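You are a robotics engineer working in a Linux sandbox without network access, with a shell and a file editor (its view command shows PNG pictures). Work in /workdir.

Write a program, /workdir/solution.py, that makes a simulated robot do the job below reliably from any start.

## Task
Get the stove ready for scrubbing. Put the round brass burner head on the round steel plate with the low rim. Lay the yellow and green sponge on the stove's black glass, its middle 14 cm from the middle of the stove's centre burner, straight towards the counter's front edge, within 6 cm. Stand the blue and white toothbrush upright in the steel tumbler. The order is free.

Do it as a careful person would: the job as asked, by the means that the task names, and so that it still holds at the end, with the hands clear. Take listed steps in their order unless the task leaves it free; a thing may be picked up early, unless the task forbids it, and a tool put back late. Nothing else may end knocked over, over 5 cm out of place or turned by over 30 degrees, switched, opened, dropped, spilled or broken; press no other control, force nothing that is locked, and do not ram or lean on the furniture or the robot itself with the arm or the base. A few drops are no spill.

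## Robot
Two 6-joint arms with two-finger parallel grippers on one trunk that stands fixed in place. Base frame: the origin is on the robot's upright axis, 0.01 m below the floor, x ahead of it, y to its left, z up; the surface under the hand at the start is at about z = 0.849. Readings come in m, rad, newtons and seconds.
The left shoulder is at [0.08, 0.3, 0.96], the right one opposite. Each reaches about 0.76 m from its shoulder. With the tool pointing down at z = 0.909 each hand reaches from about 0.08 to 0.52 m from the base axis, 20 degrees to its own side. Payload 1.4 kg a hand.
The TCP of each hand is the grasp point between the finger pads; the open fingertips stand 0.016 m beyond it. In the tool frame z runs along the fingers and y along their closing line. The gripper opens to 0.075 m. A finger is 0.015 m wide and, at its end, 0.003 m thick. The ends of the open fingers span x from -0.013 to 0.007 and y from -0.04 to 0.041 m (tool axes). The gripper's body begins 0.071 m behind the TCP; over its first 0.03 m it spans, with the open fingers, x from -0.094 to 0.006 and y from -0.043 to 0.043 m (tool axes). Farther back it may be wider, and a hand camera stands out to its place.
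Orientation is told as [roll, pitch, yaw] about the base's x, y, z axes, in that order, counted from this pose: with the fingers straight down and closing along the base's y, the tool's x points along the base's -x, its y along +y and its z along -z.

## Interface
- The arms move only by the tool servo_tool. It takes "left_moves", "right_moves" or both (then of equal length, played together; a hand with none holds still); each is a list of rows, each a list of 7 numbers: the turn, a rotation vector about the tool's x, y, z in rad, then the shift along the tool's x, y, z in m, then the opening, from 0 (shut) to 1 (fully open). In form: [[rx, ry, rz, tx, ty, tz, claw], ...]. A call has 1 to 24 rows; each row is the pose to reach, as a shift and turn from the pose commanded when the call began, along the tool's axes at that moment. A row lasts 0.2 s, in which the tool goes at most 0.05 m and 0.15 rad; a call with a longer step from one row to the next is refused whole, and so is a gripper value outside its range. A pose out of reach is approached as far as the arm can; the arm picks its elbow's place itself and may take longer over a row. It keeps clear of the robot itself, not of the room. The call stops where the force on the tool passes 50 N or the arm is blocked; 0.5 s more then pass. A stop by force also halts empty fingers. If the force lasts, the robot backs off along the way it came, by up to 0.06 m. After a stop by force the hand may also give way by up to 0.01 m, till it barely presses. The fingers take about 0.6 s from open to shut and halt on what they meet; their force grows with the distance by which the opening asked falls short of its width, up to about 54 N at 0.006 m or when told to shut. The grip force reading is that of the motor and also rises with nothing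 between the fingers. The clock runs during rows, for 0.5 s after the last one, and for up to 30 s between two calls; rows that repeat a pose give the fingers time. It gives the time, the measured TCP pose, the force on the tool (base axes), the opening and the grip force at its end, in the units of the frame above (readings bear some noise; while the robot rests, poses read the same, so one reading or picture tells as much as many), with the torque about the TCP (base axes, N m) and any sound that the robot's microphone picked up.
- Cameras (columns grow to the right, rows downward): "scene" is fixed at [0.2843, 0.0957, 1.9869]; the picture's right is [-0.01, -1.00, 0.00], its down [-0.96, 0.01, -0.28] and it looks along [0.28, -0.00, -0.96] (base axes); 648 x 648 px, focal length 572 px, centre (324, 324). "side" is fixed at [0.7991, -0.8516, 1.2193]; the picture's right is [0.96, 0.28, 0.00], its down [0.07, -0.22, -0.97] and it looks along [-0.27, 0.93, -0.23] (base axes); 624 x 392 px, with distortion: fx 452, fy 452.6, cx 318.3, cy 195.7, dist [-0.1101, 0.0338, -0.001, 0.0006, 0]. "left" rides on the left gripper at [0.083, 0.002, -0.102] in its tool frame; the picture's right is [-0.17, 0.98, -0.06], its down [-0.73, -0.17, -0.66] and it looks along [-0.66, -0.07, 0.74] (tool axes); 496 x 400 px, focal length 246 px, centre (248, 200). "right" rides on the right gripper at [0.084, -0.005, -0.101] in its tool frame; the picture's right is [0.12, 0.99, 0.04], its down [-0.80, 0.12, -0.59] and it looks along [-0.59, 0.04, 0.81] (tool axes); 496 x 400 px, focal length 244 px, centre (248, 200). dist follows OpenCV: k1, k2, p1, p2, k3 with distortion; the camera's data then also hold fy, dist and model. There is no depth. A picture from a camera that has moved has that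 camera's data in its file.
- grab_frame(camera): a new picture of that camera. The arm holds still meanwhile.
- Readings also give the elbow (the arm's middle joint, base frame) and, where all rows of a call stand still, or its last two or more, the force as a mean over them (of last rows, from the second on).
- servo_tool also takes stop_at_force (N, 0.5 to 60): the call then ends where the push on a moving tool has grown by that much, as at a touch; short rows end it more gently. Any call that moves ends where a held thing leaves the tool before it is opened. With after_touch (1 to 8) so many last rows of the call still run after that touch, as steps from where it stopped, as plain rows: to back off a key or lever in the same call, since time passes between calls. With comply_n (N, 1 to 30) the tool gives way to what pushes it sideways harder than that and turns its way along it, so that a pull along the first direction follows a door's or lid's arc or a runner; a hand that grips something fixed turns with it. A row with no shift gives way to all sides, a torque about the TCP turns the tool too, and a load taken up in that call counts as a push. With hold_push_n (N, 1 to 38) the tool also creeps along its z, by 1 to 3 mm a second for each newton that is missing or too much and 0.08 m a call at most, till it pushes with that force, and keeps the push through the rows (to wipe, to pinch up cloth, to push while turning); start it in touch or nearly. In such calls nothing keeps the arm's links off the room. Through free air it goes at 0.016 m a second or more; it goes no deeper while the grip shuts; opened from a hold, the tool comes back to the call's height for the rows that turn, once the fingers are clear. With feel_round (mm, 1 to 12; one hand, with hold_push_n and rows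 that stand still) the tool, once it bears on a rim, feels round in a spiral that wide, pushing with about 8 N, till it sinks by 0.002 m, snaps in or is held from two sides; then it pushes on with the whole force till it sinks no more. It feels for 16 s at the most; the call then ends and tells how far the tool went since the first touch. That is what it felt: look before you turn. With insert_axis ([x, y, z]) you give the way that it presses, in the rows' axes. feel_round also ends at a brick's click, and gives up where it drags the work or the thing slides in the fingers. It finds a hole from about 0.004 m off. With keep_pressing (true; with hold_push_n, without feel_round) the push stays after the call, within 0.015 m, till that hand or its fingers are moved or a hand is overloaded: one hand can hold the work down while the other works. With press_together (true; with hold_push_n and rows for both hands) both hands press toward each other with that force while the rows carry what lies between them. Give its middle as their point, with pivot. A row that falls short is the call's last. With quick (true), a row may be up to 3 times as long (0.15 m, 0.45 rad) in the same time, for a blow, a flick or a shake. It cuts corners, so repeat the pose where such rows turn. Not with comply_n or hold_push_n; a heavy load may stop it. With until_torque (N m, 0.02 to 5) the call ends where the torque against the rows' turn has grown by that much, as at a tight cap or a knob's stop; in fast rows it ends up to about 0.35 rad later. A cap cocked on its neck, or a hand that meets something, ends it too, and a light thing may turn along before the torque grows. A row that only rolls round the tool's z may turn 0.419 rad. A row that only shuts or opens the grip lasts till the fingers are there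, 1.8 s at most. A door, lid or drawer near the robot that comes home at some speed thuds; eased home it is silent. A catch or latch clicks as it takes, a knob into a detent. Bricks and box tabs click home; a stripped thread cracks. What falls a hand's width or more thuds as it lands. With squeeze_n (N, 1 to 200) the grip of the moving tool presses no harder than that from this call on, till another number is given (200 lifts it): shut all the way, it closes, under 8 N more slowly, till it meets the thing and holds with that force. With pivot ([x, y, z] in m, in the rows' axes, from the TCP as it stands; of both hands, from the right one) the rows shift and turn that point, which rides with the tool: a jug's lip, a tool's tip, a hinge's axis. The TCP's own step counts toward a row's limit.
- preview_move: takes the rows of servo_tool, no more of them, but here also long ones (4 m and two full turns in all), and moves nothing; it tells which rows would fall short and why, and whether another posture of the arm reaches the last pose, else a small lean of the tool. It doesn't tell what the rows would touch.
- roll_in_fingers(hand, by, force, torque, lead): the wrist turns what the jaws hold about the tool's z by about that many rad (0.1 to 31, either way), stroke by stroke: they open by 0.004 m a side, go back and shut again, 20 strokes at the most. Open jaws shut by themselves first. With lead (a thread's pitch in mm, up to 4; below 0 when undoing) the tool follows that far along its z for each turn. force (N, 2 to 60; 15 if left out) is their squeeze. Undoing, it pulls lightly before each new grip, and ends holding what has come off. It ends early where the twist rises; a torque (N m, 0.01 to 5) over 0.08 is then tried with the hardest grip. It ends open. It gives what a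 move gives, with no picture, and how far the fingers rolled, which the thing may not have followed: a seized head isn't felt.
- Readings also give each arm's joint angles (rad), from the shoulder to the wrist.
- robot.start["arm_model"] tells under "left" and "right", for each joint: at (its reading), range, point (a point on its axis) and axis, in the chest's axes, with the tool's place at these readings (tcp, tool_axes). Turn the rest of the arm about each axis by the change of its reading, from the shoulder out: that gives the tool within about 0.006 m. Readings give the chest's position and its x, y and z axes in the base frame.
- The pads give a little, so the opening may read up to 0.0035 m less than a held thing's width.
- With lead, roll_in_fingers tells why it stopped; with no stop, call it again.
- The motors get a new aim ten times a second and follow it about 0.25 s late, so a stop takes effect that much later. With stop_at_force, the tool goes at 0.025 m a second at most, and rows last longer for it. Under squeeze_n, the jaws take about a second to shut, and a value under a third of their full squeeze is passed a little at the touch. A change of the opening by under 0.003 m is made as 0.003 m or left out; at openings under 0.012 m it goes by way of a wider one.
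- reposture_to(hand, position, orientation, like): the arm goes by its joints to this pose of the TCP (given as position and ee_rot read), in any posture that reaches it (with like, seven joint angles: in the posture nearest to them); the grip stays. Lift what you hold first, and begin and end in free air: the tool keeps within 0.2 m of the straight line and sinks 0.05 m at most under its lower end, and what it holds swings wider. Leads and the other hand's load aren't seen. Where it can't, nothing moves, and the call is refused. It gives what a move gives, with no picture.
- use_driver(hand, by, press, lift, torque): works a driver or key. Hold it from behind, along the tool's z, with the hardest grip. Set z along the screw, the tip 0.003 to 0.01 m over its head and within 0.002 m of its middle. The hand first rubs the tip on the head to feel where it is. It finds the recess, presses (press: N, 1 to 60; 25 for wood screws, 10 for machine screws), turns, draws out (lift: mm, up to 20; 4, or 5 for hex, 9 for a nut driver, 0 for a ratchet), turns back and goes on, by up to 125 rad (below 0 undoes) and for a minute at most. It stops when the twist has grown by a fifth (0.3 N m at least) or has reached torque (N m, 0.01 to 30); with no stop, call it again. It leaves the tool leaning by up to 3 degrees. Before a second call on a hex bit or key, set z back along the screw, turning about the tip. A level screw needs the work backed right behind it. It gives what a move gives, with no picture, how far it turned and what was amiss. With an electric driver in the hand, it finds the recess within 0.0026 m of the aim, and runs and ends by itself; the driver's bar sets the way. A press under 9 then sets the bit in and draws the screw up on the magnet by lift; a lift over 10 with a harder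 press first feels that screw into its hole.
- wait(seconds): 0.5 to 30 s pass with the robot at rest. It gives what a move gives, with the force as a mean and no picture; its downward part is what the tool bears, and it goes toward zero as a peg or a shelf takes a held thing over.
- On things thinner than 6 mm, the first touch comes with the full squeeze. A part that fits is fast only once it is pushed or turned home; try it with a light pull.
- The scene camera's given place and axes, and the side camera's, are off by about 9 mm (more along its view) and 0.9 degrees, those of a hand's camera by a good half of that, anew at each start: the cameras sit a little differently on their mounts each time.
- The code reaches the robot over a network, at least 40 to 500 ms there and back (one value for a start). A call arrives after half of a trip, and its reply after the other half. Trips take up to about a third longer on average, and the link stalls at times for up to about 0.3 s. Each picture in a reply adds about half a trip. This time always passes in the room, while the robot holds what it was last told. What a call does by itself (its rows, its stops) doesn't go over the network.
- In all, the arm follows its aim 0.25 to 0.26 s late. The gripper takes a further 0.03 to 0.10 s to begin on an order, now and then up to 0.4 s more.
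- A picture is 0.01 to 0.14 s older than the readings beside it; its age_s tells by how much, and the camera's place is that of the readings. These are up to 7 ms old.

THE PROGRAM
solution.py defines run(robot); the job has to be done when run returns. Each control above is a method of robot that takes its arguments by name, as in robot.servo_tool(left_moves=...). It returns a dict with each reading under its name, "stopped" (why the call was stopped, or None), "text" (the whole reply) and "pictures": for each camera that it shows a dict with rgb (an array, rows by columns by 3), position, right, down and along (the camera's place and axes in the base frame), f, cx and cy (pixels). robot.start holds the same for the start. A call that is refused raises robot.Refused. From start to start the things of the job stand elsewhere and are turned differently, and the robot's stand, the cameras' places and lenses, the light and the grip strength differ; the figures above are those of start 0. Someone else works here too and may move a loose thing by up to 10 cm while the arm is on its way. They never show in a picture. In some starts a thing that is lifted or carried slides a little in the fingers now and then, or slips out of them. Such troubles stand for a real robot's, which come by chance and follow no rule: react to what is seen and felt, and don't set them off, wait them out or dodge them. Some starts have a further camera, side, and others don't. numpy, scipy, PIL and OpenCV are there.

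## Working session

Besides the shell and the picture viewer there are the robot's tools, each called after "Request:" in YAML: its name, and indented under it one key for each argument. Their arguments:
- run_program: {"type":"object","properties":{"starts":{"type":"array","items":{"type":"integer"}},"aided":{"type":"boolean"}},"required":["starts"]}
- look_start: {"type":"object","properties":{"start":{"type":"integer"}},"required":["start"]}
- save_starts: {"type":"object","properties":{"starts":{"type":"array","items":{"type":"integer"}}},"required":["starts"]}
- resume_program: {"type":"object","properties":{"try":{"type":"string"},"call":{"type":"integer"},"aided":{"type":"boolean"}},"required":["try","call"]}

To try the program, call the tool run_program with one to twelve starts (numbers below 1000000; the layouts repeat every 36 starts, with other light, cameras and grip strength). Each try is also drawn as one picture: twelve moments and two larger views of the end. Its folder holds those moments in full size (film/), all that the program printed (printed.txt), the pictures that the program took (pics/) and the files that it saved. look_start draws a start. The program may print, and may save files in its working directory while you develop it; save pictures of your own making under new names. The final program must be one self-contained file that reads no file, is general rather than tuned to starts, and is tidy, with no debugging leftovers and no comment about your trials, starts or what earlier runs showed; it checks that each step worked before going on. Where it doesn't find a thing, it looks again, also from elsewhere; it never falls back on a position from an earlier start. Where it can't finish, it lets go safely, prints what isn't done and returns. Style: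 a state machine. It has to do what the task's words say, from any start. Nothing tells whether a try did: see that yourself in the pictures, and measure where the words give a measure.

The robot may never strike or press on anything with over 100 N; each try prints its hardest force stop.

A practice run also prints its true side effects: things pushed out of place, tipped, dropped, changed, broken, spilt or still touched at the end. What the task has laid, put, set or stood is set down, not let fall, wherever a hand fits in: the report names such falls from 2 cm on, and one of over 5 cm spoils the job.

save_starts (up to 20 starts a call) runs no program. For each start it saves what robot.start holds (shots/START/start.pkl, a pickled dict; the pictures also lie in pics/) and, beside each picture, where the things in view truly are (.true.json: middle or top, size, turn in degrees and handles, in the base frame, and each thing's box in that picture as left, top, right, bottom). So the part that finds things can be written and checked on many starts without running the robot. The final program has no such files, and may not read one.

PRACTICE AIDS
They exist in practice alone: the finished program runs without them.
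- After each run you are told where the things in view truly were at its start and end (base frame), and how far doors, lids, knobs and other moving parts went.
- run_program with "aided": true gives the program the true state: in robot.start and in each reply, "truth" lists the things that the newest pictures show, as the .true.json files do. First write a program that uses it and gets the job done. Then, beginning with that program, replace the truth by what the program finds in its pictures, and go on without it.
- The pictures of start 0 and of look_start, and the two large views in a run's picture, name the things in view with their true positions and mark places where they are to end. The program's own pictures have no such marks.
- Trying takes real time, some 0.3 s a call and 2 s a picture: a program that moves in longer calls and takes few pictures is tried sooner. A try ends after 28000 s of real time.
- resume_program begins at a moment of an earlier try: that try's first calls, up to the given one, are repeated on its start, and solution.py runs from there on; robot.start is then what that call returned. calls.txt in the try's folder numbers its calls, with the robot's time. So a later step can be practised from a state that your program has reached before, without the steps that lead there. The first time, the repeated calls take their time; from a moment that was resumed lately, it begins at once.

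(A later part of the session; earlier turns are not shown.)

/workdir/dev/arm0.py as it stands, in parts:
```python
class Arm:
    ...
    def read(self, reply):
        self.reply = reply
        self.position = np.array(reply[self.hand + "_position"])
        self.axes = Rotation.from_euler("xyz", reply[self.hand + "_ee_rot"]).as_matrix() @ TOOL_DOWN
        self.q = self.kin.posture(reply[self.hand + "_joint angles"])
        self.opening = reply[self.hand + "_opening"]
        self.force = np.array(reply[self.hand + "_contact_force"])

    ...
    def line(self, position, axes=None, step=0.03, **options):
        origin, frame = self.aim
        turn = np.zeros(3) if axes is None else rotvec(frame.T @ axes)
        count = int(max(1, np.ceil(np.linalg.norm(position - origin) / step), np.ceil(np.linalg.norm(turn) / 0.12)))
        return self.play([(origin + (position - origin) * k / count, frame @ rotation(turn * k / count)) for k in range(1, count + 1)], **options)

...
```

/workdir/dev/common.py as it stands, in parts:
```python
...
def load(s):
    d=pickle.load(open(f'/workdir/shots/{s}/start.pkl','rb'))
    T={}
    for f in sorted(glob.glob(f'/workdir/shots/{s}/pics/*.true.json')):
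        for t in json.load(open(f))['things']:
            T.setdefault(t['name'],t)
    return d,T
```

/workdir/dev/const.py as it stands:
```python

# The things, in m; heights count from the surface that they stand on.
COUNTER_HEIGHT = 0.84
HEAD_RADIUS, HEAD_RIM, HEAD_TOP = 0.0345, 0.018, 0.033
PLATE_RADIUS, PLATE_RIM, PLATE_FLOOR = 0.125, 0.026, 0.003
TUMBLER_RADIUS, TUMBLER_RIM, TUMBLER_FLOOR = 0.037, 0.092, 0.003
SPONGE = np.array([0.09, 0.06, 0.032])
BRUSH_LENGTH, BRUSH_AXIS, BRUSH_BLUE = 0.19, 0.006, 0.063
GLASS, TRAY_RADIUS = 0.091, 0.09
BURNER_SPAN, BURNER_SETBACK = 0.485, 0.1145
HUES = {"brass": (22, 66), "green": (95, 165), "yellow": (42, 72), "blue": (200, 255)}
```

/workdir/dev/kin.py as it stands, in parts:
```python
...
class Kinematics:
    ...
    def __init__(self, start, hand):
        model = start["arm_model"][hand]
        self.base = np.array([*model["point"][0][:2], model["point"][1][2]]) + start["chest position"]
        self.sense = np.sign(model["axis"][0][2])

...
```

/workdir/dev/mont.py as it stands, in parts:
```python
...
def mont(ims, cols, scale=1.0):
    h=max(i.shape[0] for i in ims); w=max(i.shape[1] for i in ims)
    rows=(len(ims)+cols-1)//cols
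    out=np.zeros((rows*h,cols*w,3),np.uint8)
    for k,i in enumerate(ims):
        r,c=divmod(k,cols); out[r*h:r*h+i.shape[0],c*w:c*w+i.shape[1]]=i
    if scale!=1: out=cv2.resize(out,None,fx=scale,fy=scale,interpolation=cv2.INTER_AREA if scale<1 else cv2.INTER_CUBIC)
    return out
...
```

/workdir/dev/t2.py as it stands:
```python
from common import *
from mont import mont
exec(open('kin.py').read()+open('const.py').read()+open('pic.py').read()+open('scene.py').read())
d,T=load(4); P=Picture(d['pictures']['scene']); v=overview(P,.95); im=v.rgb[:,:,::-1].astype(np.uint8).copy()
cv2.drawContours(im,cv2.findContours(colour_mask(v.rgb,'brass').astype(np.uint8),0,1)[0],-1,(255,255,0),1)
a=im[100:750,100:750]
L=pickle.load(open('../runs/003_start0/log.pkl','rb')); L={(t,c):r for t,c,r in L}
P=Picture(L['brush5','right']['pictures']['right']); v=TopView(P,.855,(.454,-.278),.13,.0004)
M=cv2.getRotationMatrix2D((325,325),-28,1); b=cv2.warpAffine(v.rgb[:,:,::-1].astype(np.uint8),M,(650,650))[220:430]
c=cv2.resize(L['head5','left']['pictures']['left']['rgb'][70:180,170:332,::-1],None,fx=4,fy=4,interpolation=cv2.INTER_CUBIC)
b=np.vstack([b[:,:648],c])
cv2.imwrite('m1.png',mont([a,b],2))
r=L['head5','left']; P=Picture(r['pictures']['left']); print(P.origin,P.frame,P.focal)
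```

View /workdir/dev/m1.png

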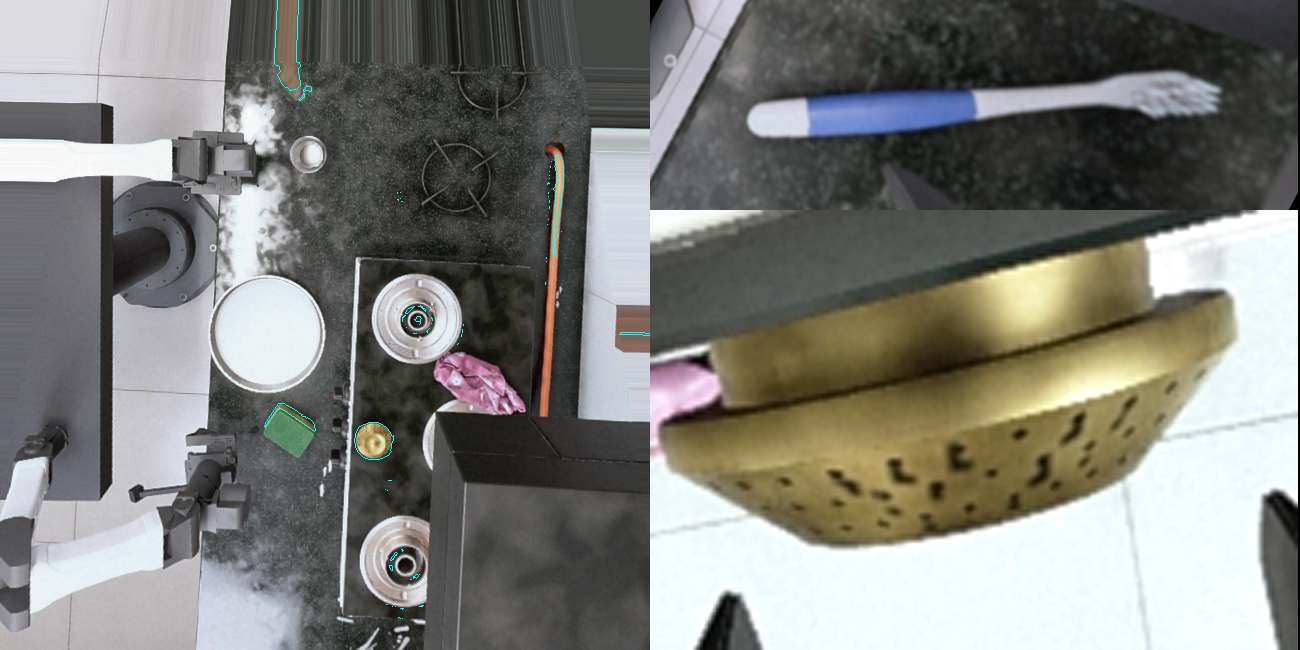

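```bash
cd /workdir/dev
mkdir -p src old; mv kin.py const.py pic.py scene.py arm0.py exp*.py ba*.py fit.py t2.py old/
cat > src/00_head.py <<'E'
"""Gets the stove ready for scrubbing: burner head onto the plate, sponge onto the glass, toothbrush into the tumbler.

The scene camera gives the rough layout and checks the results. Each arm calibrates itself before its first use, from
its fingertips and the speckle of the counter, and then aims with its hand camera. Grips and paths are chosen with a
model of the arm and the kitchen. The class Job, at the end, is the state machine.
"""

import itertools
from collections import Counter, namedtuple

import cv2
import numpy as np
from scipy.optimize import least_squares
from scipy.sparse.csgraph import dijkstra
from scipy.spatial.transform import Rotation

# Nominal sizes in m. Heights of things count from the surface that they stand on.
COUNTER_HEIGHT = 0.84
GLASS, TRAY_RIM, TRAY_RADIUS = 0.1, 0.103, 0.09
BURNER_SPAN, BURNER_SETBACK = 0.485, 0.1145
STOVE_FRONT, STOVE_BACK, STOVE_SIDE, KNOB_FRONT = -0.24, 0.17, 0.36, -0.277
PLATE_RADIUS, PLATE_RIM, PLATE_FLOOR = 0.125, 0.026, 0.003
TUMBLER_RADIUS, TUMBLER_RIM, TUMBLER_FLOOR = 0.037, 0.092, 0.004
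HEAD_PROFILE = [(0.026, 0.0), (0.0345, 0.008), (0.0345, 0.013), (0.021, 0.024)]
SPONGE_LENGTH, SPONGE_WIDTH, SPONGE_HEIGHT = 0.09, 0.06, 0.032
BRUSH_LENGTH, BRUSH_AXIS, BLUE_MIDDLE = 0.19, 0.005, -0.037
BLUE_PROFILE = [(-0.071, 0.0078), (-0.045, 0.008), (-0.025, 0.0073), (-0.003, 0.0057)]
SPONGE_DISTANCE = 0.14
HUES = {"brass": (22, 66), "green": (95, 165), "yellow": (42, 72), "blue": (200, 255)}

FULL_OPENING = 0.075
FINGERTIPS = np.array([[0.006, -0.039, 0.016], [0.006, 0.039, 0.016]])
UP = np.array([0.0, 0.0, 1.0])
TOOL_DOWN = np.diag([-1.0, 1.0, -1.0, 1.0])


class Setback(Exception):
    """A step did not work."""
E
cat > src/10_geometry.py <<'E'


# Geometry. A pose is a 4 x 4 matrix; most functions also take arrays of their arguments.

def unit(vector):
    return vector / np.linalg.norm(vector)


def wrap(angle):
    return (angle + np.pi) % (2 * np.pi) - np.pi


def level(heading):
    return np.array([np.cos(heading), np.sin(heading), 0.0])


def heading_of(vector):
    return np.arctan2(vector[..., 1], vector[..., 0])


def apart(a, b):
    """The distance between two points as seen from above."""
    return np.linalg.norm((a - b)[..., :2], axis=-1)


def turn(axis, angle):
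    angle = np.asarray(angle, float)
    pose = np.tile(np.eye(4), angle.shape + (1, 1))
    i, j = (axis + 1) % 3, (axis + 2) % 3
    pose[..., i, i] = pose[..., j, j] = np.cos(angle)
    pose[..., j, i], pose[..., i, j] = np.sin(angle), -np.sin(angle)
    return pose


def shift(vector):
    vector = np.asarray(vector, float)
    pose = np.tile(np.eye(4), vector.shape[:-1] + (1, 1))
    pose[..., :3, 3] = vector
    return pose


def motion(rotation_vector, vector):
    pose = shift(vector)
    pose[:3, :3] = cv2.Rodrigues(np.array(rotation_vector, float))[0]
    return pose


def origin(pose):
    return pose[..., :3, 3]


def rotation_of(pose):
    return Rotation.from_matrix(pose[..., :3, :3]).as_rotvec()


def inverse(pose):
    return np.linalg.inv(pose)


def carry(pose, points):
    return points @ np.swapaxes(pose[..., :3, :3], -1, -2) + origin(pose)[..., None, :]


def standing(position, heading=0.0):
    return shift(position) @ turn(2, heading)


def pointing(heading, tilt):
    """The tool with its fingers tilted from straight down towards the heading, closing level."""
    return turn(2, heading) @ turn(1, -np.asarray(tilt)) @ TOOL_DOWN


def grid(*values):
    """All combinations of the values, as one flat array for each argument."""
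    return [axis.ravel() for axis in np.meshgrid(*values, indexing="ij")]


def circle(radius, height=0.0, count=48):
    return np.array([level(angle) * radius + UP * height for angle in np.arange(count) * 2 * np.pi / count])


def box_distance(points, low, high):
    outside = np.maximum(np.subtract(low, points), points - high)
    return np.linalg.norm(np.maximum(outside, 0), axis=-1) + np.minimum(outside.max(-1), 0)


def post_distance(points, foot, radius, height):
    side, top = apart(points, foot) - radius, points[..., 2] - foot[2] - height
    return np.hypot(np.maximum(side, 0), np.maximum(top, 0)) + np.minimum(np.maximum(side, top), 0)


def rod_distance(points, a, b):
    a, along = a[..., None, :], (b - a)[..., None, :]
    share = np.clip(((points - a) * along).sum(-1) / (along * along).sum(-1), 0, 1)
    return np.linalg.norm(points - a - along * share[..., None], axis=-1)


def robust_fit(misfits, spreads):
    """The parameters, expected within their spreads of zero, that make the misfits (in standard errors) small."""
    spreads = np.asarray(spreads, float)

    def residuals(scaled, knee):
        raw = misfits(scaled * spreads)
        return np.concatenate([raw / (1 + (raw / knee) ** 2) ** 0.35, scaled])

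    scaled = np.zeros(len(spreads))
    for knee in (30.0, 1.5):
        scaled = least_squares(residuals, scaled, args=(knee,), max_nfev=40).x
    return scaled * spreads


class Kinematics:
    """One arm. A posture holds heading, shoulder, elbow, wrist pitch, wrist yaw and roll."""

    SHOULDER, UPPER, FORE, CRANK, WRIST = 0.02, 0.264, 0.2522, 0.2402, 0.074
    TCP = np.array([0.044, 0.0, 0.1663])
    LOW = np.array([-2.58, -1.53, 0.24, -1.535, -1.535, -2.059])
    HIGH = np.array([2.58, 2.05, 3.05, 1.535, 1.535, 2.059])

    def __init__(self, start, hand):
        points = start["arm_model"][hand]["point"]
        self.base = np.array([*points[0][:2], points[1][2]]) + start["chest position"]

    def chain(self, posture):
        """The places of shoulder, elbow and wrist, and the poses of the wrist's hub and of the tool."""
        heading, shoulder_angle, elbow_angle, wrist_angle, yaw, roll = np.moveaxis(posture, -1, 0)
        plane = turn(2, heading)

        def link(length, angle):
            return length * (plane[..., :3, 0] * np.sin(angle)[..., None] + UP * np.cos(angle)[..., None])

        pitch = shoulder_angle + elbow_angle + wrist_angle
        shoulder = self.base + self.SHOULDER * plane[..., :3, 0]
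        elbow = shoulder + link(self.UPPER, shoulder_angle)
        wrist = elbow + link(self.FORE, shoulder_angle + elbow_angle - self.CRANK)
        hub = shift(wrist + link(self.WRIST, pitch)) @ plane @ turn(1, pitch)
        return shoulder, elbow, wrist, hub, hub @ turn(0, yaw) @ turn(2, roll) @ shift(self.TCP)

    def pose(self, posture):
        return self.chain(posture)[-1]

    def posture(self, pose):
        """The posture for a pose of the tool. Out of reach, its elbow is at the lower limit."""
        hub = origin(pose @ shift(-self.TCP)) - self.base
        heading = heading_of(hub)
        local = turn(2, -heading) @ pose
        pitch = wrap(np.arctan2(local[..., 0, 2], local[..., 2, 2]) - 2.2) + 2.2
        yaw = -np.arcsin(np.clip(local[..., 1, 2], -1, 1))
        roll = np.arctan2(local[..., 1, 0], local[..., 1, 1])
        out = np.hypot(hub[..., 0], hub[..., 1]) - self.SHOULDER - self.WRIST * np.sin(pitch)
        high = hub[..., 2] - self.WRIST * np.cos(pitch)
        cosine = (out ** 2 + high ** 2 - self.UPPER ** 2 - self.FORE ** 2) / (2 * self.UPPER * self.FORE)
        bend = np.arccos(np.clip(cosine, -1, 1))
        shoulder = np.arctan2(out, high) - np.arctan2(self.FORE * np.sin(bend), self.UPPER + self.FORE * np.cos(bend))
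        elbow = bend + self.CRANK
        return np.stack([heading, shoulder, elbow, pitch - shoulder - elbow, yaw, roll], -1)
E
cat > src/20_pictures.py <<'E'


# Pictures

def camera_pose(shot):
    axes = np.array([shot["right"], shot["down"], shot["along"]]).T
    return motion(Rotation.from_matrix(axes).as_rotvec(), shot["position"])


class Picture:
    """A colour-balanced picture, the pose of its camera, and which of its pixels the robot's hand hides."""

    def __init__(self, shot, pose):
        rgb = np.asarray(shot["rgb"], np.float32)
        usable = rgb[(rgb.max(2) < 245) & (rgb.min(2) > 35) & (rgb.min(2) > 0.62 * rgb.max(2))]
        cast = np.median(usable / usable.mean(1, keepdims=True), 0) if len(usable) else np.ones(3)
        white = np.clip((rgb.min(2, keepdims=True) - 200) / 40, 0, 1)
        self.rgb = np.minimum(rgb / cast * (1 - white) + rgb.mean(2, keepdims=True) * white, 255).astype(np.float32)
        self.grey = self.rgb.mean(2)
        self.hidden = np.zeros(self.grey.shape, np.uint8)
        self.pose, self.focal = pose, shot["f"]
        self.centre = np.array([shot["cx"], shot["cy"]]) - 0.5

    def project(self, points, pose=None):
        local = carry(inverse(self.pose if pose is None else pose), np.atleast_2d(points))
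        return np.clip(local[..., :2] / np.maximum(local[..., 2:], 1e-3) * self.focal + self.centre, -1e4, 1e4)

    def rays(self, pixels):
        """The directions of pixels in the camera's axes."""
        flat = (np.asarray(pixels, float) - self.centre) / self.focal
        return np.concatenate([flat, np.ones(flat.shape[:-1] + (1,))], -1)

    def on_plane(self, pixels, height, pose=None):
        pose = self.pose if pose is None else pose
        rays = self.rays(pixels) @ pose[:3, :3].T
        return origin(pose) + rays * (height - pose[2, 3]) / np.minimum(rays[..., 2:], -1e-3)

    def shows(self, pixels, border=0):
        """Whether these pixels lie in the picture and are not hidden."""
        last = np.array(self.grey.shape[::-1]) - 1
        hidden = cv2.dilate(self.hidden, np.ones((2 * border + 1, 2 * border + 1)))
        column, row = np.moveaxis(np.clip(np.round(pixels), 0, last).astype(int), -1, 0)
        return ((pixels >= border) & (pixels <= last - border)).all(-1) & (hidden[row, column] == 0)

    def sample(self, points):
        """The colours at a two-dimensional array of points, and where they are in view."""
        pixels = self.project(points).astype(np.float32)
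        return cv2.remap(self.rgb, pixels, None, cv2.INTER_LINEAR, borderMode=cv2.BORDER_REPLICATE), self.shows(pixels)


class TopView:
    """A picture redrawn on a level plane; columns run along the base's x, rows along its y."""

    def __init__(self, picture, height, middle=None, reach=0.85, cell=0.002):
        middle = picture.on_plane(picture.centre, height) if middle is None else middle
        steps = np.arange(-round(reach / cell), round(reach / cell) + 1) * cell
        x, y = np.meshgrid(middle[0] + steps, middle[1] + steps)
        self.cell, self.points = cell, np.stack([x, y, np.full_like(x, height)], -1)
        self.rgb, self.valid = picture.sample(self.points)
        self.grey = self.rgb.mean(2)

    def place(self, column, row):
        return self.points[0, 0] + np.array([column, row, 0.0]) * self.cell


def colour_mask(rgb, colour, saturation=0.22, brightness=45):
    hsv = cv2.cvtColor(cv2.GaussianBlur(rgb, (0, 0), 0.8), cv2.COLOR_RGB2HSV)
    low, high = HUES[colour]
    return (hsv[..., 0] > low) & (hsv[..., 0] < high) & (hsv[..., 1] > saturation) & (hsv[..., 2] > brightness)


def patches(mask, least):
    """The connected parts of a mask that hold at least so many pixels, largest first."""
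    mask = cv2.morphologyEx(mask.astype(np.uint8), cv2.MORPH_OPEN, np.ones((3, 3)))
    mask = cv2.morphologyEx(mask, cv2.MORPH_CLOSE, np.ones((3, 3)))
    count, labels, stats, _ = cv2.connectedComponentsWithStats(mask)
    return [labels == k for k in sorted(range(1, count), key=lambda k: -stats[k, 4]) if stats[k, 4] >= least]


def outline(patch):
    return max(cv2.findContours(patch.astype(np.uint8), cv2.RETR_EXTERNAL, cv2.CHAIN_APPROX_NONE)[0], key=len)[:, 0]


def slopes(grey, blur=1.0):
    """The direction in which the picture brightens, of a length near 1 on every clear edge."""
    dy, dx = np.gradient(np.log(cv2.GaussianBlur(grey, (0, 0), blur) + 15))
    size = np.hypot(dx, dy) + 0.03 / blur
    return dx / size, dy / size


def bright_discs(view, radius, allowed=True):
    """(score, middle) of bright discs of about this radius, best first; a whole, sharp outline scores near 1."""
    dx, dy = (slope * view.valid for slope in slopes(view.grey))
    radii = radius / view.cell * np.linspace(0.93, 1.07, 9)
    responses = []
    for size in radii:
        y, x = np.mgrid[-int(size) - 3:int(size) + 4, -int(size) - 3:int(size) + 4]
        distance = np.hypot(x, y) + 1e-9
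        ring = np.exp(-0.5 * ((distance - size) / 0.6) ** 2)
        ring /= ring.sum() * distance
        responses.append(-cv2.filter2D(dx, -1, ring * x) - cv2.filter2D(dy, -1, ring * y))
    response = np.max(responses, 0) * allowed
    spokes = circle(1.0, count=90)[:, :2]
    found = []
    for row, column in zip(*np.nonzero((response >= cv2.dilate(response, np.ones((15, 15)))) & (response > 0.15))):
        size = radii[np.argmax([each[row, column] for each in responses])]
        ring = ([column, row] + spokes * (size + np.array([-0.7, 0.0, 0.7]))[:, None, None]).astype(np.float32)
        slope = np.stack([cv2.remap(each, ring, None, cv2.INTER_LINEAR) for each in (dx, dy)], -1)
        strength = np.linalg.norm(slope, axis=-1) + 1e-6
        inward = np.clip(-(slope * spokes).sum(-1) / strength, 0, 1)
        found.append(((strength * inward ** 12).max(0).mean(), view.place(column, row)))
    return sorted(found, key=lambda disc: -disc[0])


def find_stove(picture, counter):
    """The pose of the centre burner's foot, its x towards the stove's back, from the three drip trays."""
    trays = bright_discs(TopView(picture, counter + TRAY_RIM), TRAY_RADIUS)[:15]
    best, found = 0.6, None
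    for (score_a, a), (score_b, b) in itertools.combinations(trays, 2):
        misfit = abs(apart(a, b) / BURNER_SPAN - 1)
        if misfit < 0.07:
            back = unit(np.cross(a - b, UP))
            back *= np.sign(back @ (a + b))
            centre = (a + b) / 2 + back * BURNER_SETBACK
            score_c, seen = next((tray for tray in trays if apart(tray[1], centre) < 0.02), (0.0, centre))
            score = score_a + score_b + score_c - 2 * misfit
            if score > best:
                best, found = score, standing((seen if score_c > 0.5 else centre) - UP * TRAY_RIM, heading_of(back))
    return found


def find_counter_edge(picture, stove):
    """A pose on the counter's front edge, its x inward: the first long line before the stove with light beyond it."""
    view = TopView(picture, stove[2, 3])
    dx, dy = slopes(view.grey, 1.5)
    strong = view.valid & (np.hypot(dx, dy) > 0.6)
    offsets, dx, dy = (view.points - origin(stove))[strong], dx[strong], dy[strong]
    headings = heading_of(stove[:3, 0]) + np.radians(np.arange(-25, 25, 0.5))
    distances = np.arange(0.4, 0.8, view.cell)
    votes = []
    for inward in map(level, headings):
        square = -(dx * inward[0] + dy * inward[1]) > 0.97 * np.hypot(dx, dy)
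        votes.append(np.convolve(np.histogram(-offsets[square] @ inward, distances)[0], np.ones(3), "same"))
    votes = np.array(votes)
    if votes.max() < 100:
        return None
    lines = np.argwhere((votes >= cv2.dilate(votes, np.ones((17, 17)))) & (votes > 0.45 * votes.max()))
    row, column = min(lines, key=lambda line: line[1])
    return standing(origin(stove) - level(headings[row]) * distances[column], headings[row])


def find_patch(view, colour, size, allowed):
    """(misfit, pose along its length) of the patch of this colour that comes nearest to this length and width."""
    found = [(np.inf, None)]
    for patch in patches(colour_mask(view.rgb, colour) & view.valid & allowed, 0.3 * np.prod(size) / view.cell ** 2):
        middle, sides, angle = cv2.minAreaRect(outline(patch))
        misfit = np.abs(np.log((np.sort(sides)[::-1] * view.cell + 0.01) / (np.array(size) + 0.013))).sum()
        around = cv2.dilate(patch.astype(np.uint8), np.ones((15, 15))) > patch
        if colour == "brass":
            shine = np.percentile(view.rgb[patch].max(1), 90)
            misfit += max(0.0, min(2.0 * np.median(view.grey[around]), 160) / shine - 1) * 2
            misfit += max(0.0, patch.sum() / np.prod(np.add(sides, 1)) - 0.86) * 4
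        found.append((misfit, standing(view.place(*middle), np.radians(angle + 90 * (sides[1] > sides[0])))))
    return min(found, key=lambda each: each[0])


def bristle_evidence(picture, brush):
    """Above 0 if the brush's white neck goes on along the pose's x, below 0 if it goes on at the other end."""
    scores = []
    for sense in (1, -1):
        x, y = np.meshgrid(BLUE_MIDDLE + sense * np.linspace(0.068, 0.115, 16), np.linspace(-0.018, 0.018, 13))
        rgb, valid = picture.sample(carry(brush, np.stack([x, y, np.full_like(x, BRUSH_AXIS)], -1)))
        whiteness = np.log(cv2.blur(rgb.min(2), (3, 1)) + 15)
        middle, sides = whiteness[4:9].max(0), np.maximum(whiteness[:2].mean(0), whiteness[-2:].mean(0))
        seen = valid[4:9].all(0)
        score = np.clip(middle - sides - 0.3, -0.3, 0.4) + np.clip(middle - np.log(150), -0.6, 0.3)
        scores.append(np.median(score[seen]) if seen.sum() > 3 else 0.0)
    return scores[0] - scores[1]


def fit_outline(picture, mask, model, placed, spreads, upper_only=False):
    """Fits a convex model, put in place by placed(parameters), to the patch of the mask that suits it best.

    Returns its pose and the misfit in pixels, or None and infinity.
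    """
    spokes = circle(1.0, count=32)[:, :2]
    guess = carry(placed(np.zeros(len(spreads))), model)
    expected = cv2.contourArea(cv2.convexHull(picture.project(guess).astype(np.float32)))
    if upper_only:
        spokes = spokes[spokes @ unit(np.diff(picture.project([guess.mean(0), guess.mean(0) + UP * 0.01]), axis=0)[0]) > -0.2]
    found = [(np.inf, None, np.inf)]
    for patch in patches(mask & (picture.hidden == 0), 0.15 * expected)[:3]:
        edge = outline(patch).astype(float)
        extents = edge @ spokes.T
        usable = ~((extents > extents.max(0) - 1.0) & ~picture.shows(edge, 3)[:, None]).any(0)
        if usable.sum() < 0.35 * len(spokes):
            continue

        def misfits(parameters):
            drawn = picture.project(carry(placed(parameters), model)) @ spokes[usable].T
            return drawn.max(0) - extents.max(0)[usable]

        parameters = robust_fit(misfits, spreads)
        misfit = np.abs(misfits(parameters)).mean()
        found.append((misfit + 0.5 * np.linalg.norm(parameters / spreads), placed(parameters), misfit))
    return min(found, key=lambda each: each[0])[1:]


def find_fingertips(picture, expected):
    """The pixels of both dark fingertips before a light background, or None."""
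    tips = []
    along = unit(np.array([[0, 1], [-1, 0]]) @ (expected[1] - expected[0]))
    for left, top in np.round(expected).astype(int) - 32:
        window = cv2.GaussianBlur(picture.grey, (0, 0), 0.7)[max(top, 0):top + 72, max(left, 0):left + 64]
        light, dark = np.median(window[:12]), np.percentile(window, 3)
        fingers = [patch for patch in patches(window < (light + dark) / 2, 60) if patch[-1].any()]
        if light < 1.6 * dark + 10 or not fingers or fingers[0][0].any():
            return None
        pixels = np.argwhere(fingers[0])[:, ::-1] + [max(left, 0), max(top, 0)]
        tips.append(pixels[pixels @ along > (pixels @ along).max() - 2.0].mean(0) + along * 1.5)
    return np.array(tips)


def speckle_matches(pictures, height, bare):
    """(i, j, pixels in i, pixels in j) of the same specks of the counter in pairs of pictures."""
    sift, features, matches = cv2.SIFT_create(contrastThreshold=0.012), [], []
    for picture in pictures:
        pixels = np.stack(np.meshgrid(*map(np.arange, picture.grey.shape[::-1])), -1)
        points = picture.on_plane(pixels, height)
        mask = bare(points) & (apart(points, origin(picture.pose)) < 0.4) & picture.shows(pixels, 5)
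        spots, descriptors = sift.detectAndCompute(picture.grey.astype(np.uint8), mask.astype(np.uint8))
        features.append((np.array([spot.pt for spot in spots]) - 0.25, descriptors))
    for i, j in itertools.combinations(range(len(pictures)), 2):
        if min(len(features[i][0]), len(features[j][0])) < 15:
            continue
        pairs = cv2.BFMatcher().knnMatch(features[i][1], features[j][1], k=2)
        pairs = [first for first, second in pairs if first.distance < 0.78 * second.distance]
        if len(pairs) < 15:
            continue
        a, b = features[i][0][[pair.queryIdx for pair in pairs]], features[j][0][[pair.trainIdx for pair in pairs]]
        good = np.flatnonzero(cv2.findHomography(a, b, cv2.RANSAC, 1.2)[1])
        if len(good) >= 12:
            good = good[np.linspace(0, len(good) - 1, min(len(good), 30)).astype(int)]
            matches.append((i, j, a[good], b[good]))
    return matches


def speckle_ties(scene, pictures, height, bare):
    """(point of the counter, its pixel in the scene picture) for spots that the hand's pictures show too."""
    def texture(view):
        grey = np.log(view.grey + 15)
        return np.clip(cv2.GaussianBlur(grey, (0, 0), 0.9) - cv2.GaussianBlur(grey, (0, 0), 4), -0.15, 0.15)

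    ties, half, search = [], 20, 38
    for picture in pictures:
        middle = picture.on_plane(picture.centre * [1, 0.6], height)
        near, far = (TopView(each, height, middle, 0.3) for each in (picture, scene))
        usable, near_texture, far_texture = near.valid & bare(near.points), texture(near), texture(far)
        reach = half + search
        for row, column in itertools.product(range(reach, len(usable) - reach, half), repeat=2):
            if usable[row - half:row + half + 1, column - half:column + half + 1].mean() > 0.97:
                scores = cv2.matchTemplate(far_texture[row - reach:row + reach + 1, column - reach:column + reach + 1],
                                           near_texture[row - half:row + half + 1, column - half:column + half + 1],
                                           cv2.TM_CCOEFF_NORMED)
                _, score, _, (x, y) = cv2.minMaxLoc(scores)
                if score > 0.35:
                    ties.append((near.place(column, row), far.place(column + x - search, row + y - search)))
    if not ties:
        return []
    offsets = np.array([seen - point for point, seen in ties])
    agree = apart(offsets[:, None], offsets[None]) < 0.01
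    chosen = np.flatnonzero(agree[agree.sum(1).argmax()])
    return [(ties[k][0], scene.project(ties[k][1])[0]) for k in chosen] if len(chosen) >= 4 else []
E
cat > lib.py <<'E'
import glob
from common import *
from mont import mont
exec(''.join(open(f).read() for f in sorted(glob.glob('/workdir/dev/src/*.py'))))
np.set_printoptions(precision=3,suppress=True,linewidth=200)
E
cat > t.py <<'E'
from lib import *
for s in range(36):
    d,T=load(s); sh=d['pictures']['scene']; P=Picture(sh,camera_pose(sh)); h=.84
    st=find_stove(P,h); ed=find_counter_edge(P,st)
    thd=np.radians(T['gas stove']['yaw']+90); tb=np.array(T['gas stove']['centre'])+level(thd)*.034
    dr=T.get('top stove unit pan drawer'); teh=heading_of(-np.array(dr['axis'])) if dr else np.nan
    off=(origin(st)-tb)[:2]
    def oncounter(p):
        a=carry(inverse(ed),p); return (a[...,0]>-.01)&(a[...,0]<.6)&(np.abs(a[...,1])<1.0)
    def offstove(p):
        return oncounter(p)&(box_distance(carry(inverse(st),p)[...,:2],[-.25,-.38],[.3,.38])>0)
    r=[]
    for n,z,rad in (('steel plate',PLATE_RIM,PLATE_RADIUS),('steel tumbler',TUMBLER_RIM,TUMBLER_RADIUS)):
        v=TopView(P,h+z); D=bright_discs(v,rad,offstove(v.points)); r.append('%.0f(%.2f %.2f)'%(1000*np.linalg.norm(D[0][1][:2]-T[n]['centre'][:2]-off),D[0][0],D[1][0]))
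    v=TopView(P,h+.11); m,p=find_patch(v,'brass',(.069,.069),oncounter(v.points)); m2,_=find_patch(v,'brass',(.069,.069),oncounter(v.points)&(apart(v.points,origin(p))>.06))
    r.append('H%.0f(%.2f %.2f)'%(1000*np.linalg.norm(origin(p)[:2]-T['small burner head']['centre'][:2]-off),m,m2))
    v=TopView(P,h+.005); m,p=find_patch(v,'blue',(.068,.015),oncounter(v.points))
    if p is not None:
        if p[:3,0]@level(np.radians(T['old toothbrush']['yaw']))<0: p=p@turn(2,np.pi)
        r.append('B%.2f %.2f'%(m,bristle_evidence(P,p@shift([-BLUE_MIDDLE,0,-.005]))))
    print(s,'%.0f %.0f d%.2f'%(np.degrees(wrap(heading_of(st[:3,0])-thd)),np.degrees(wrap(heading_of(ed[:3,0])-teh)),apart(origin(st),origin(ed))),*r)
ims=[]
for s in (9,27):
    d,T=load(s); sh=d['pictures']['scene']; P=Picture(sh,camera_pose(sh)); im=sh['rgb'][:,:,::-1].copy()
    for z,c in ((.885,(0,0,255)),): cv2.polylines(im,[P.project([[.11,.38,z],[.11,-.38,z],[-.15,-.38,z],[-.15,.38,z]]).astype(np.int32)],True,c)
    cv2.polylines(im,[P.project([[-.1,0,.885],[-.1,0,1.4]]).astype(np.int32)],True,(0,255,0)); ims.append(im)
cv2.imwrite('m1.png',mont(ims,2,.7))
E
time python3 t.py
```

```text
0 1 1 d0.66 15(0.90 0.24) 16(0.88 0.42) H5(0.04 0.72) B0.40 -0.66
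1 0 0 d0.52 2(0.76 0.26) 2(0.83 0.44) H3(0.08 0.62) B0.18 1.50
2 -1 nan d0.56 6(0.73 0.26) 10(0.84 0.41) H5(0.08 0.73) B0.19 1.60
3 0 0 d0.55 2(0.74 0.25) 5(0.56 0.42) H4(0.05 inf) B0.05 0.86
4 -0 -0 d0.55 1(0.71 0.26) 1(0.79 0.39) H4(0.09 0.68)
5 0 -0 d0.55 5(0.77 0.25) 10(0.84 0.40) H7(0.05 inf) B0.25 0.88
6 -0 0 d0.55 4(0.62 0.30) 1(0.85 0.45) H2(0.14 inf) B0.14 1.39
7 0 0 d0.54 14(0.88 0.24) 14(0.83 0.43) H10(0.02 0.92) B0.11 0.41
8 -2 -1 d0.55 10(0.77 0.23) 9(0.82 0.42) H7(0.00 0.82) B0.13 1.58
9 -0 0 d0.55 4(0.59 0.26) 11(0.86 0.38) H5(0.02 inf) B0.17 1.19
10 1 nan d0.58 10(0.86 0.24) 12(0.87 0.39) H6(0.06 0.85) B0.12 1.56
11 -0 -0 d0.54 9(0.61 0.23) 11(0.84 0.39) H5(0.02 inf) B0.26 1.34
12 -0 0 d0.62 6(0.91 0.27) 7(0.77 0.40) H1(0.05 1.02) B0.19 1.56
13 1 nan d0.54 9(0.69 0.24) 19(0.82 0.38) H5(0.00 0.97) B0.16 0.56
14 -2 -0 d0.59 23(0.71 0.24) 9(0.83 0.46) H13(0.00 inf) B0.33 0.74
15 1 0 d0.56 9(0.61 0.25) 10(0.86 0.43) H4(0.05 0.97) B0.23 1.51
16 1 -0 d0.62 11(0.81 0.34) 14(0.87 0.39) H4(0.07 inf) B0.21 0.51
17 -0 -0 d0.53 3(0.47 0.36) 5(0.84 0.54) H5(0.02 0.68) B0.10 1.51
18 -1 0 d0.54 6(0.70 0.25) 6(0.87 0.56) H3(0.06 0.85) B0.13 1.60
19 0 0 d0.61 4(0.78 0.23) 4(0.86 0.39) H2(0.07 1.69) B0.66 1.18
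20 -0 1 d0.61 7(0.72 0.23) 10(0.86 0.35) H6(0.10 inf) B0.22 0.46
21 -1 nan d0.61 5(0.63 0.23) 10(0.84 0.40) H5(0.05 inf) B0.15 1.46
22 -0 -0 d0.53 5(0.69 0.21) 7(0.43 0.35) H2(0.02 inf) B0.07 0.76
23 -1 -0 d0.60 12(0.65 0.23) 15(0.83 0.42) H4(0.07 0.60) B0.70 1.11
24 1 1 d0.55 11(0.60 0.26) 16(0.87 0.37) H7(0.05 inf) B0.22 1.49
25 -1 -1 d0.57 9(0.67 0.20) 9(0.84 0.43) H5(0.03 0.86) B0.18 1.49
26 -0 0 d0.55 5(0.66 0.23) 5(0.86 0.36) H5(0.05 0.61) B0.14 1.34
27 -0 -0 d0.55 9(0.61 0.24) 5(0.81 0.41) H2(0.02 0.79) B0.19 1.28
28 -1 nan d0.56 10(0.83 0.25) 16(0.78 0.41) H5(0.07 1.10) B0.15 -0.28
29 -1 -1 d0.55 4(0.69 0.25) 2(0.85 0.39) H8(0.07 0.66) B0.78 0.68
30 -2 nan d0.55 8(0.69 0.27) 10(0.85 0.37) H3(0.06 2.09) B0.15 1.52
31 0 -1 d0.55 3(0.79 0.39) 3(0.86 0.44) H2(0.02 inf) B0.54 -0.58
32 -0 0 d0.55 1(0.64 0.23) 3(0.69 0.46) H2(0.09 1.05)
33 -0 -0 d0.60 3(0.84 0.27) 2(0.86 0.40) H3(0.03 inf) B0.14 1.49
34 -1 -1 d0.54 7(0.48 0.24) 9(0.86 0.46) H4(0.10 0.73) B0.18 1.44
35 -0 -1 d0.57 10(0.70 0.25) 1(0.85 0.41) H3(0.00 inf) B0.08 0.70
real	1m17.145s
user	1m16.931s
sys	0m1.142s
```

View /workdir/dev/m1.png

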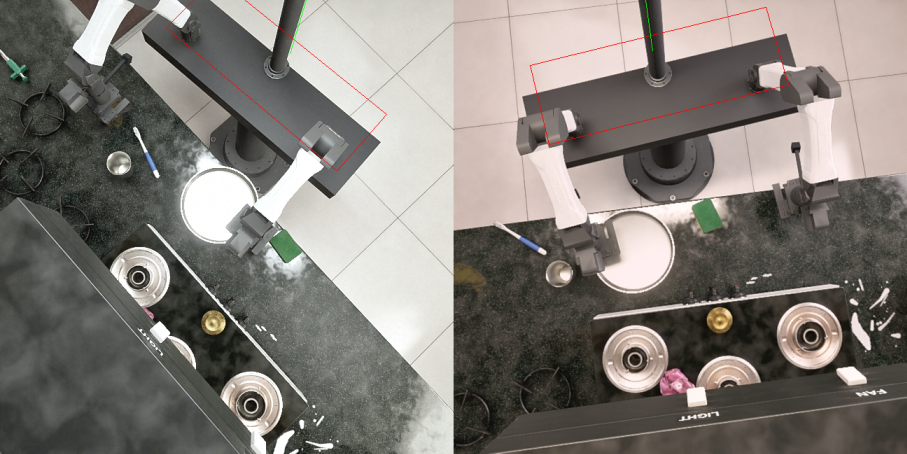

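```bash
cd /workdir/dev; python3 - <<'E'
s=open('src/20_pictures.py').read()
s=s.replace('''patches(colour_mask(view.rgb, colour) & view.valid & allowed, 0.3 * np.prod(size) / view.cell ** 2):
        middle, sides, angle = cv2.minAreaRect(outline(patch))
''','''patches(colour_mask(view.rgb, colour) & view.valid, 0.3 * np.prod(size) / view.cell ** 2):
        middle, sides, angle = cv2.minAreaRect(outline(patch))
        if not allowed(view.place(*middle)):
            continue
''')
open('src/20_pictures.py','w').write(s)
s=open('src/10_geometry.py').read()
s=s.replace('''def standing(''','''def local(pose, points):
    """Points in the axes of one pose."""
    return (points - origin(pose)) @ pose[:3, :3]


def standing(''').replace("local = turn(2, -heading) @ pose","axes = turn(2, -heading) @ pose").replace("local[...","axes[...")
open('src/10_geometry.py','w').write(s)
s=open('src/20_pictures.py').read()
s=s.replace('''        local = carry(inverse(self.pose if pose is None else pose), np.atleast_2d(points))
        return np.clip(local[..., :2] / np.maximum(local[..., 2:], 1e-3)''','''        seen = local(self.pose if pose is None else pose, np.asarray(points))
        return np.clip(seen[..., :2] / np.maximum(seen[..., 2:], 1e-3)''').replace("scene.project(ties[k][1])[0]","scene.project(ties[k][1])")
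open('src/20_pictures.py','w').write(s)
E
cat > src/30_arm.py <<'E'


# The arms

class Arm:
    """Moves one arm and keeps its readings. Postures and poses are true ones: readings plus calibrated offsets."""

    # Balls (x, y, z, radius) in the tool's axes; a finger's y counts outward from its pad.
    FINGER = np.array([[0.002, 0.001, 0.011, 0.005], [-0.005, 0.001, 0.011, 0.005], [-0.003, 0.002, -0.008, 0.009],
                       [-0.005, 0.007, -0.03, 0.011], [-0.025, 0.007, -0.028, 0.011], [-0.008, 0.013, -0.055, 0.014],
                       [-0.035, 0.013, -0.055, 0.014], [-0.06, 0.012, -0.057, 0.014], [-0.082, 0.01, -0.068, 0.013]])
    BODY = np.array([[x, y, -0.087, 0.018] for x in (-0.011, -0.044, -0.077) for y in (-0.03, 0.0, 0.03)]
                    + [[-0.044, 0.0, z, 0.033] for z in (-0.125, -0.165)]
                    + [[x, 0.0, -0.109, 0.008] for x in (0.0, 0.016, 0.032, 0.048, 0.064)])
    FINGER_HULL = np.array([[x, y, 0.016] for x in (0.007, -0.01) for y in (0.0, 0.003)]
                           + [[x, y, z] for x, z in ((0.007, -0.06), (0.007, -0.08), (-0.094, -0.07)) for y in (0.0, 0.028)])
    BODY_HULL = np.array(list(itertools.product((0.0, -0.094), (-0.07, 0.07), (-0.069, -0.14))))

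    def __init__(self, robot, hand):
        self.robot, self.hand = robot, hand
        self.kinematics = Kinematics(robot.start, hand)
        self.offsets = np.zeros(6)
        self.calibrated = False
        self.take(robot.start)
        self.command, self.command_known = self.reading, True
        self.claw = self.opening
        self.told_mount = self.mount = inverse(self.pose) @ camera_pose(robot.start["pictures"][hand])

    def take(self, reply):
        rotation = Rotation.from_euler("xyz", reply[self.hand + "_ee_rot"]).as_rotvec()
        self.reading = self.kinematics.posture(motion(rotation, reply[self.hand + "_position"]) @ TOOL_DOWN)
        self.opening = reply[self.hand + "_opening"]
        self.reply = reply

    @property
    def posture(self):
        return self.reading + self.offsets

    @property
    def pose(self):
        return self.kinematics.pose(self.posture)

    def heading_to(self, point):
        return heading_of(point - self.kinematics.base)

    def balls(self, postures, opening):
        """The middles and radii of balls round the hand (fingers first), the wrist and the forearm."""
        _, elbow, wrist, hub, tool = self.kinematics.chain(postures)
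        finger = self.FINGER + [0, opening / 2, 0, 0]
        camera = [*origin(self.mount @ shift([0, 0, -0.012])), 0.018]
        hand = np.vstack([finger, finger * [1, -1, 1, 1], self.BODY, camera])
        links = [origin(hub @ shift([-0.06, 0, 0]))] + [wrist + (elbow - wrist) * share for share in (0, 0.25, 0.5, 1)]
        middles = np.concatenate([carry(tool, hand[:, :3]), np.stack(links, -2)], -2)
        return middles, np.concatenate([hand[:, 3], [0.042] * len(links)])

    def look(self):
        shot = self.robot.grab_frame(camera=self.hand)["pictures"][self.hand]
        self.reading = self.kinematics.posture(camera_pose(shot) @ inverse(self.told_mount))
        picture = Picture(shot, self.pose @ self.mount)
        finger = self.FINGER_HULL + [0, self.opening / 2, 0]
        for part in (finger, finger * [1, -1, 1], self.BODY_HULL):
            cv2.fillConvexPoly(picture.hidden, cv2.convexHull(picture.project(part, self.mount).astype(np.int32)), 1)
        return picture

    def play(self, commands, **options):
        for first in range(0, len(commands), 24):
            part = np.array(commands[first:first + 24])
            steps = inverse(self.kinematics.pose(self.command)) @ self.kinematics.pose(part)
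            rows = np.c_[rotation_of(steps), origin(steps), np.full(len(part), np.clip(self.claw / FULL_OPENING, 0, 1))]
            self.take(self.robot.servo_tool(**{self.hand + "_moves": rows.tolist()}, **options))
            self.command = part[-1]
            if self.reply["stopped"] or "out of reach" in self.reply["text"]:
                self.command, self.command_known = self.reading, False
                raise Setback(f"the {self.hand} arm stopped short ({self.reply['stopped'] or 'out of reach'})")

    def restate_command(self):
        """After a stop the commanded pose is unknown; this commands the present one outright."""
        if not self.command_known:
            command = self.reading
            self.take(self.robot.reposture_to(
                hand=self.hand, position=origin(self.kinematics.pose(command)).tolist(),
                orientation=Rotation.from_matrix((self.kinematics.pose(command) @ TOOL_DOWN)[:3, :3]).as_euler("xyz").tolist(),
                like=self.reply[self.hand + "_joint angles"]))
            self.command, self.command_known = command, True

    def lag(self, posture):
        """By how much friction keeps each joint behind its command."""
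        reach = apart(origin(self.kinematics.pose(posture)), self.kinematics.base)
        return np.array([0.004, 0.002 + 0.025 * reach ** 2, 0.007, 0.007, 0.005, 0.005])

    def follow(self, waypoints, pace=1.0):
        """Goes through the postures, easing in and out, with the command ahead of each joint by its lag."""
        waypoints = [self.posture, *waypoints]
        fine = np.concatenate([np.linspace(a, b, 40) for a, b in zip(waypoints, waypoints[1:])])
        poses = self.kinematics.pose(fine)
        steps = inverse(poses[:-1]) @ poses[1:]
        rows = np.maximum(np.linalg.norm(origin(steps), axis=1) / 0.034, np.linalg.norm(rotation_of(steps), axis=1) / 0.115)
        rows = np.concatenate([[0], np.cumsum(np.maximum(rows, np.abs(np.diff(fine, axis=0)).max(1) / 0.2))]) / pace
        count = int(np.ceil(rows[-1])) + 2
        speeds = np.minimum(np.minimum(np.arange(count), np.arange(count)[::-1]) + 1, 3)
        marks = np.cumsum(speeds) / speeds.sum() * rows[-1]
        commands, previous, lead = [], self.posture, self.command - self.reading
        for posture in np.array([np.interp(marks, rows, joint) for joint in fine.T]).T:
            change = posture - previous
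            wanted = self.lag(posture) * np.sign(change) - lead
            lead = lead + np.clip(wanted * np.minimum(np.abs(change) / 0.008, 1), -0.008, 0.008)
            commands.append(posture - self.offsets + lead)
            previous = posture
        self.play(commands)

    def jacobian(self):
        """For each joint, the TCP's shift and the tool's turn (as a shift at 0.12 m) per radian, in the tool's axes."""
        steps = inverse(self.pose) @ self.kinematics.pose(self.posture + 1e-4 * np.eye(6))
        return np.c_[origin(steps), 0.12 * rotation_of(steps)].T / 1e-4

    def settle(self, pose, across=0.002):
        """Nudges the joints through their friction until the tool is at the pose, most exactly across the fingers."""
        for _ in range(10):
            step = inverse(self.pose) @ pose
            miss = np.concatenate([origin(step), 0.12 * rotation_of(step)])
            if abs(miss[1]) < across and np.linalg.norm(miss) < 0.005:
                return
            jacobian = self.jacobian()
            change = np.linalg.solve(jacobian.T @ jacobian + 0.025 ** 2 * np.eye(6), jacobian.T @ miss)
            if np.linalg.norm(miss) < 0.005:
                joint = np.argmax(jacobian[1] ** 2 / (jacobian ** 2).sum(0))
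                change = np.eye(6)[joint] * miss[1] / jacobian[1, joint]
            change *= np.abs(change) * np.linalg.norm(jacobian, axis=0) > min(across, 0.0012)
            slack = np.maximum(0.6 * self.lag(self.posture) - (self.command - self.reading) * np.sign(change), 0)
            command = self.command + np.clip(0.8 * change + np.sign(change) * slack, -0.025, 0.025)
            self.play([np.clip(command, self.reading - 0.07, self.reading + 0.07)])

    def touch_down(self, pose, beyond=0.008):
        """Sinks straight down on the pose until something bears the tool; returns how far above the pose that was."""
        if self.pose[2, 3] > pose[2, 3] + 0.016:
            self.follow(self.kinematics.posture(shift(np.outer(np.linspace(self.pose[2, 3] - pose[2, 3], 0.012, 5)[1:], UP)) @ pose), 0.3)
        posture = self.kinematics.posture(pose)
        friction = 0.006 + 0.05 * apart(origin(pose), self.kinematics.base) ** 2
        heights = [np.inf, np.inf]
        for _ in range(24):
            height = self.pose[2, 3] - pose[2, 3]
            push = self.kinematics.pose(self.reading)[2, 3] - self.kinematics.pose(self.command)[2, 3]
            if height < -beyond or (heights[-2] - height < 0.0012 and push > friction * (1.0 if height < 0.006 else 1.5)):
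                break
            heights.append(height)
            drift = (origin(pose) - origin(self.pose)) * [1, 1, 0]
            step = np.clip(0.5 * drift, -0.002, 0.002) * (height > 0.003) - UP * 0.004
            self.play([self.command + self.kinematics.posture(shift(step) @ pose) - posture])
        lag = self.lag(self.posture)
        self.play(np.linspace(self.command, self.reading + np.clip(self.command - self.reading, -lag, lag), 3)[1:])
        return self.pose[2, 3] - pose[2, 3]

    def set_claw(self, opening, squeeze=200, rows=1):
        self.claw = opening
        self.play([self.command] * rows, squeeze_n=squeeze)
E
cat > src/40_things.py <<'E'


# The things to move. A thing's pose is that of the middle of its underside; a grip is a pose of the tool in its axes.

def grip_at(x, heading, tilt, tips_above):
    """The tool over the point x of a thing's long axis, its fingertips so far above the thing's underside."""
    height = tips_above + 0.016 * np.cos(tilt) + np.maximum(0.006 * np.sin(tilt), -0.009 * np.sin(tilt))
    return shift(np.stack(np.broadcast_arrays(x, 0.0, height), -1)) @ pointing(heading, tilt)


def tilt_of(tool):
    return np.arctan2(-tool[..., 2, 0], -tool[..., 2, 2])


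class Thing:
    relayable = True
    upper_only = False
    across = 0.002
    rise = lift = 0.04

    def __init__(self, kitchen):
        self.kitchen, self.pose = kitchen, None

    def mask(self, picture):
        return colour_mask(picture.rgb, self.colour)

    def spot(self, picture):
        """Seeks the thing in the whole picture, on the counter and on the stove; returns (misfit, pose)."""
        kitchen, found = self.kitchen, []
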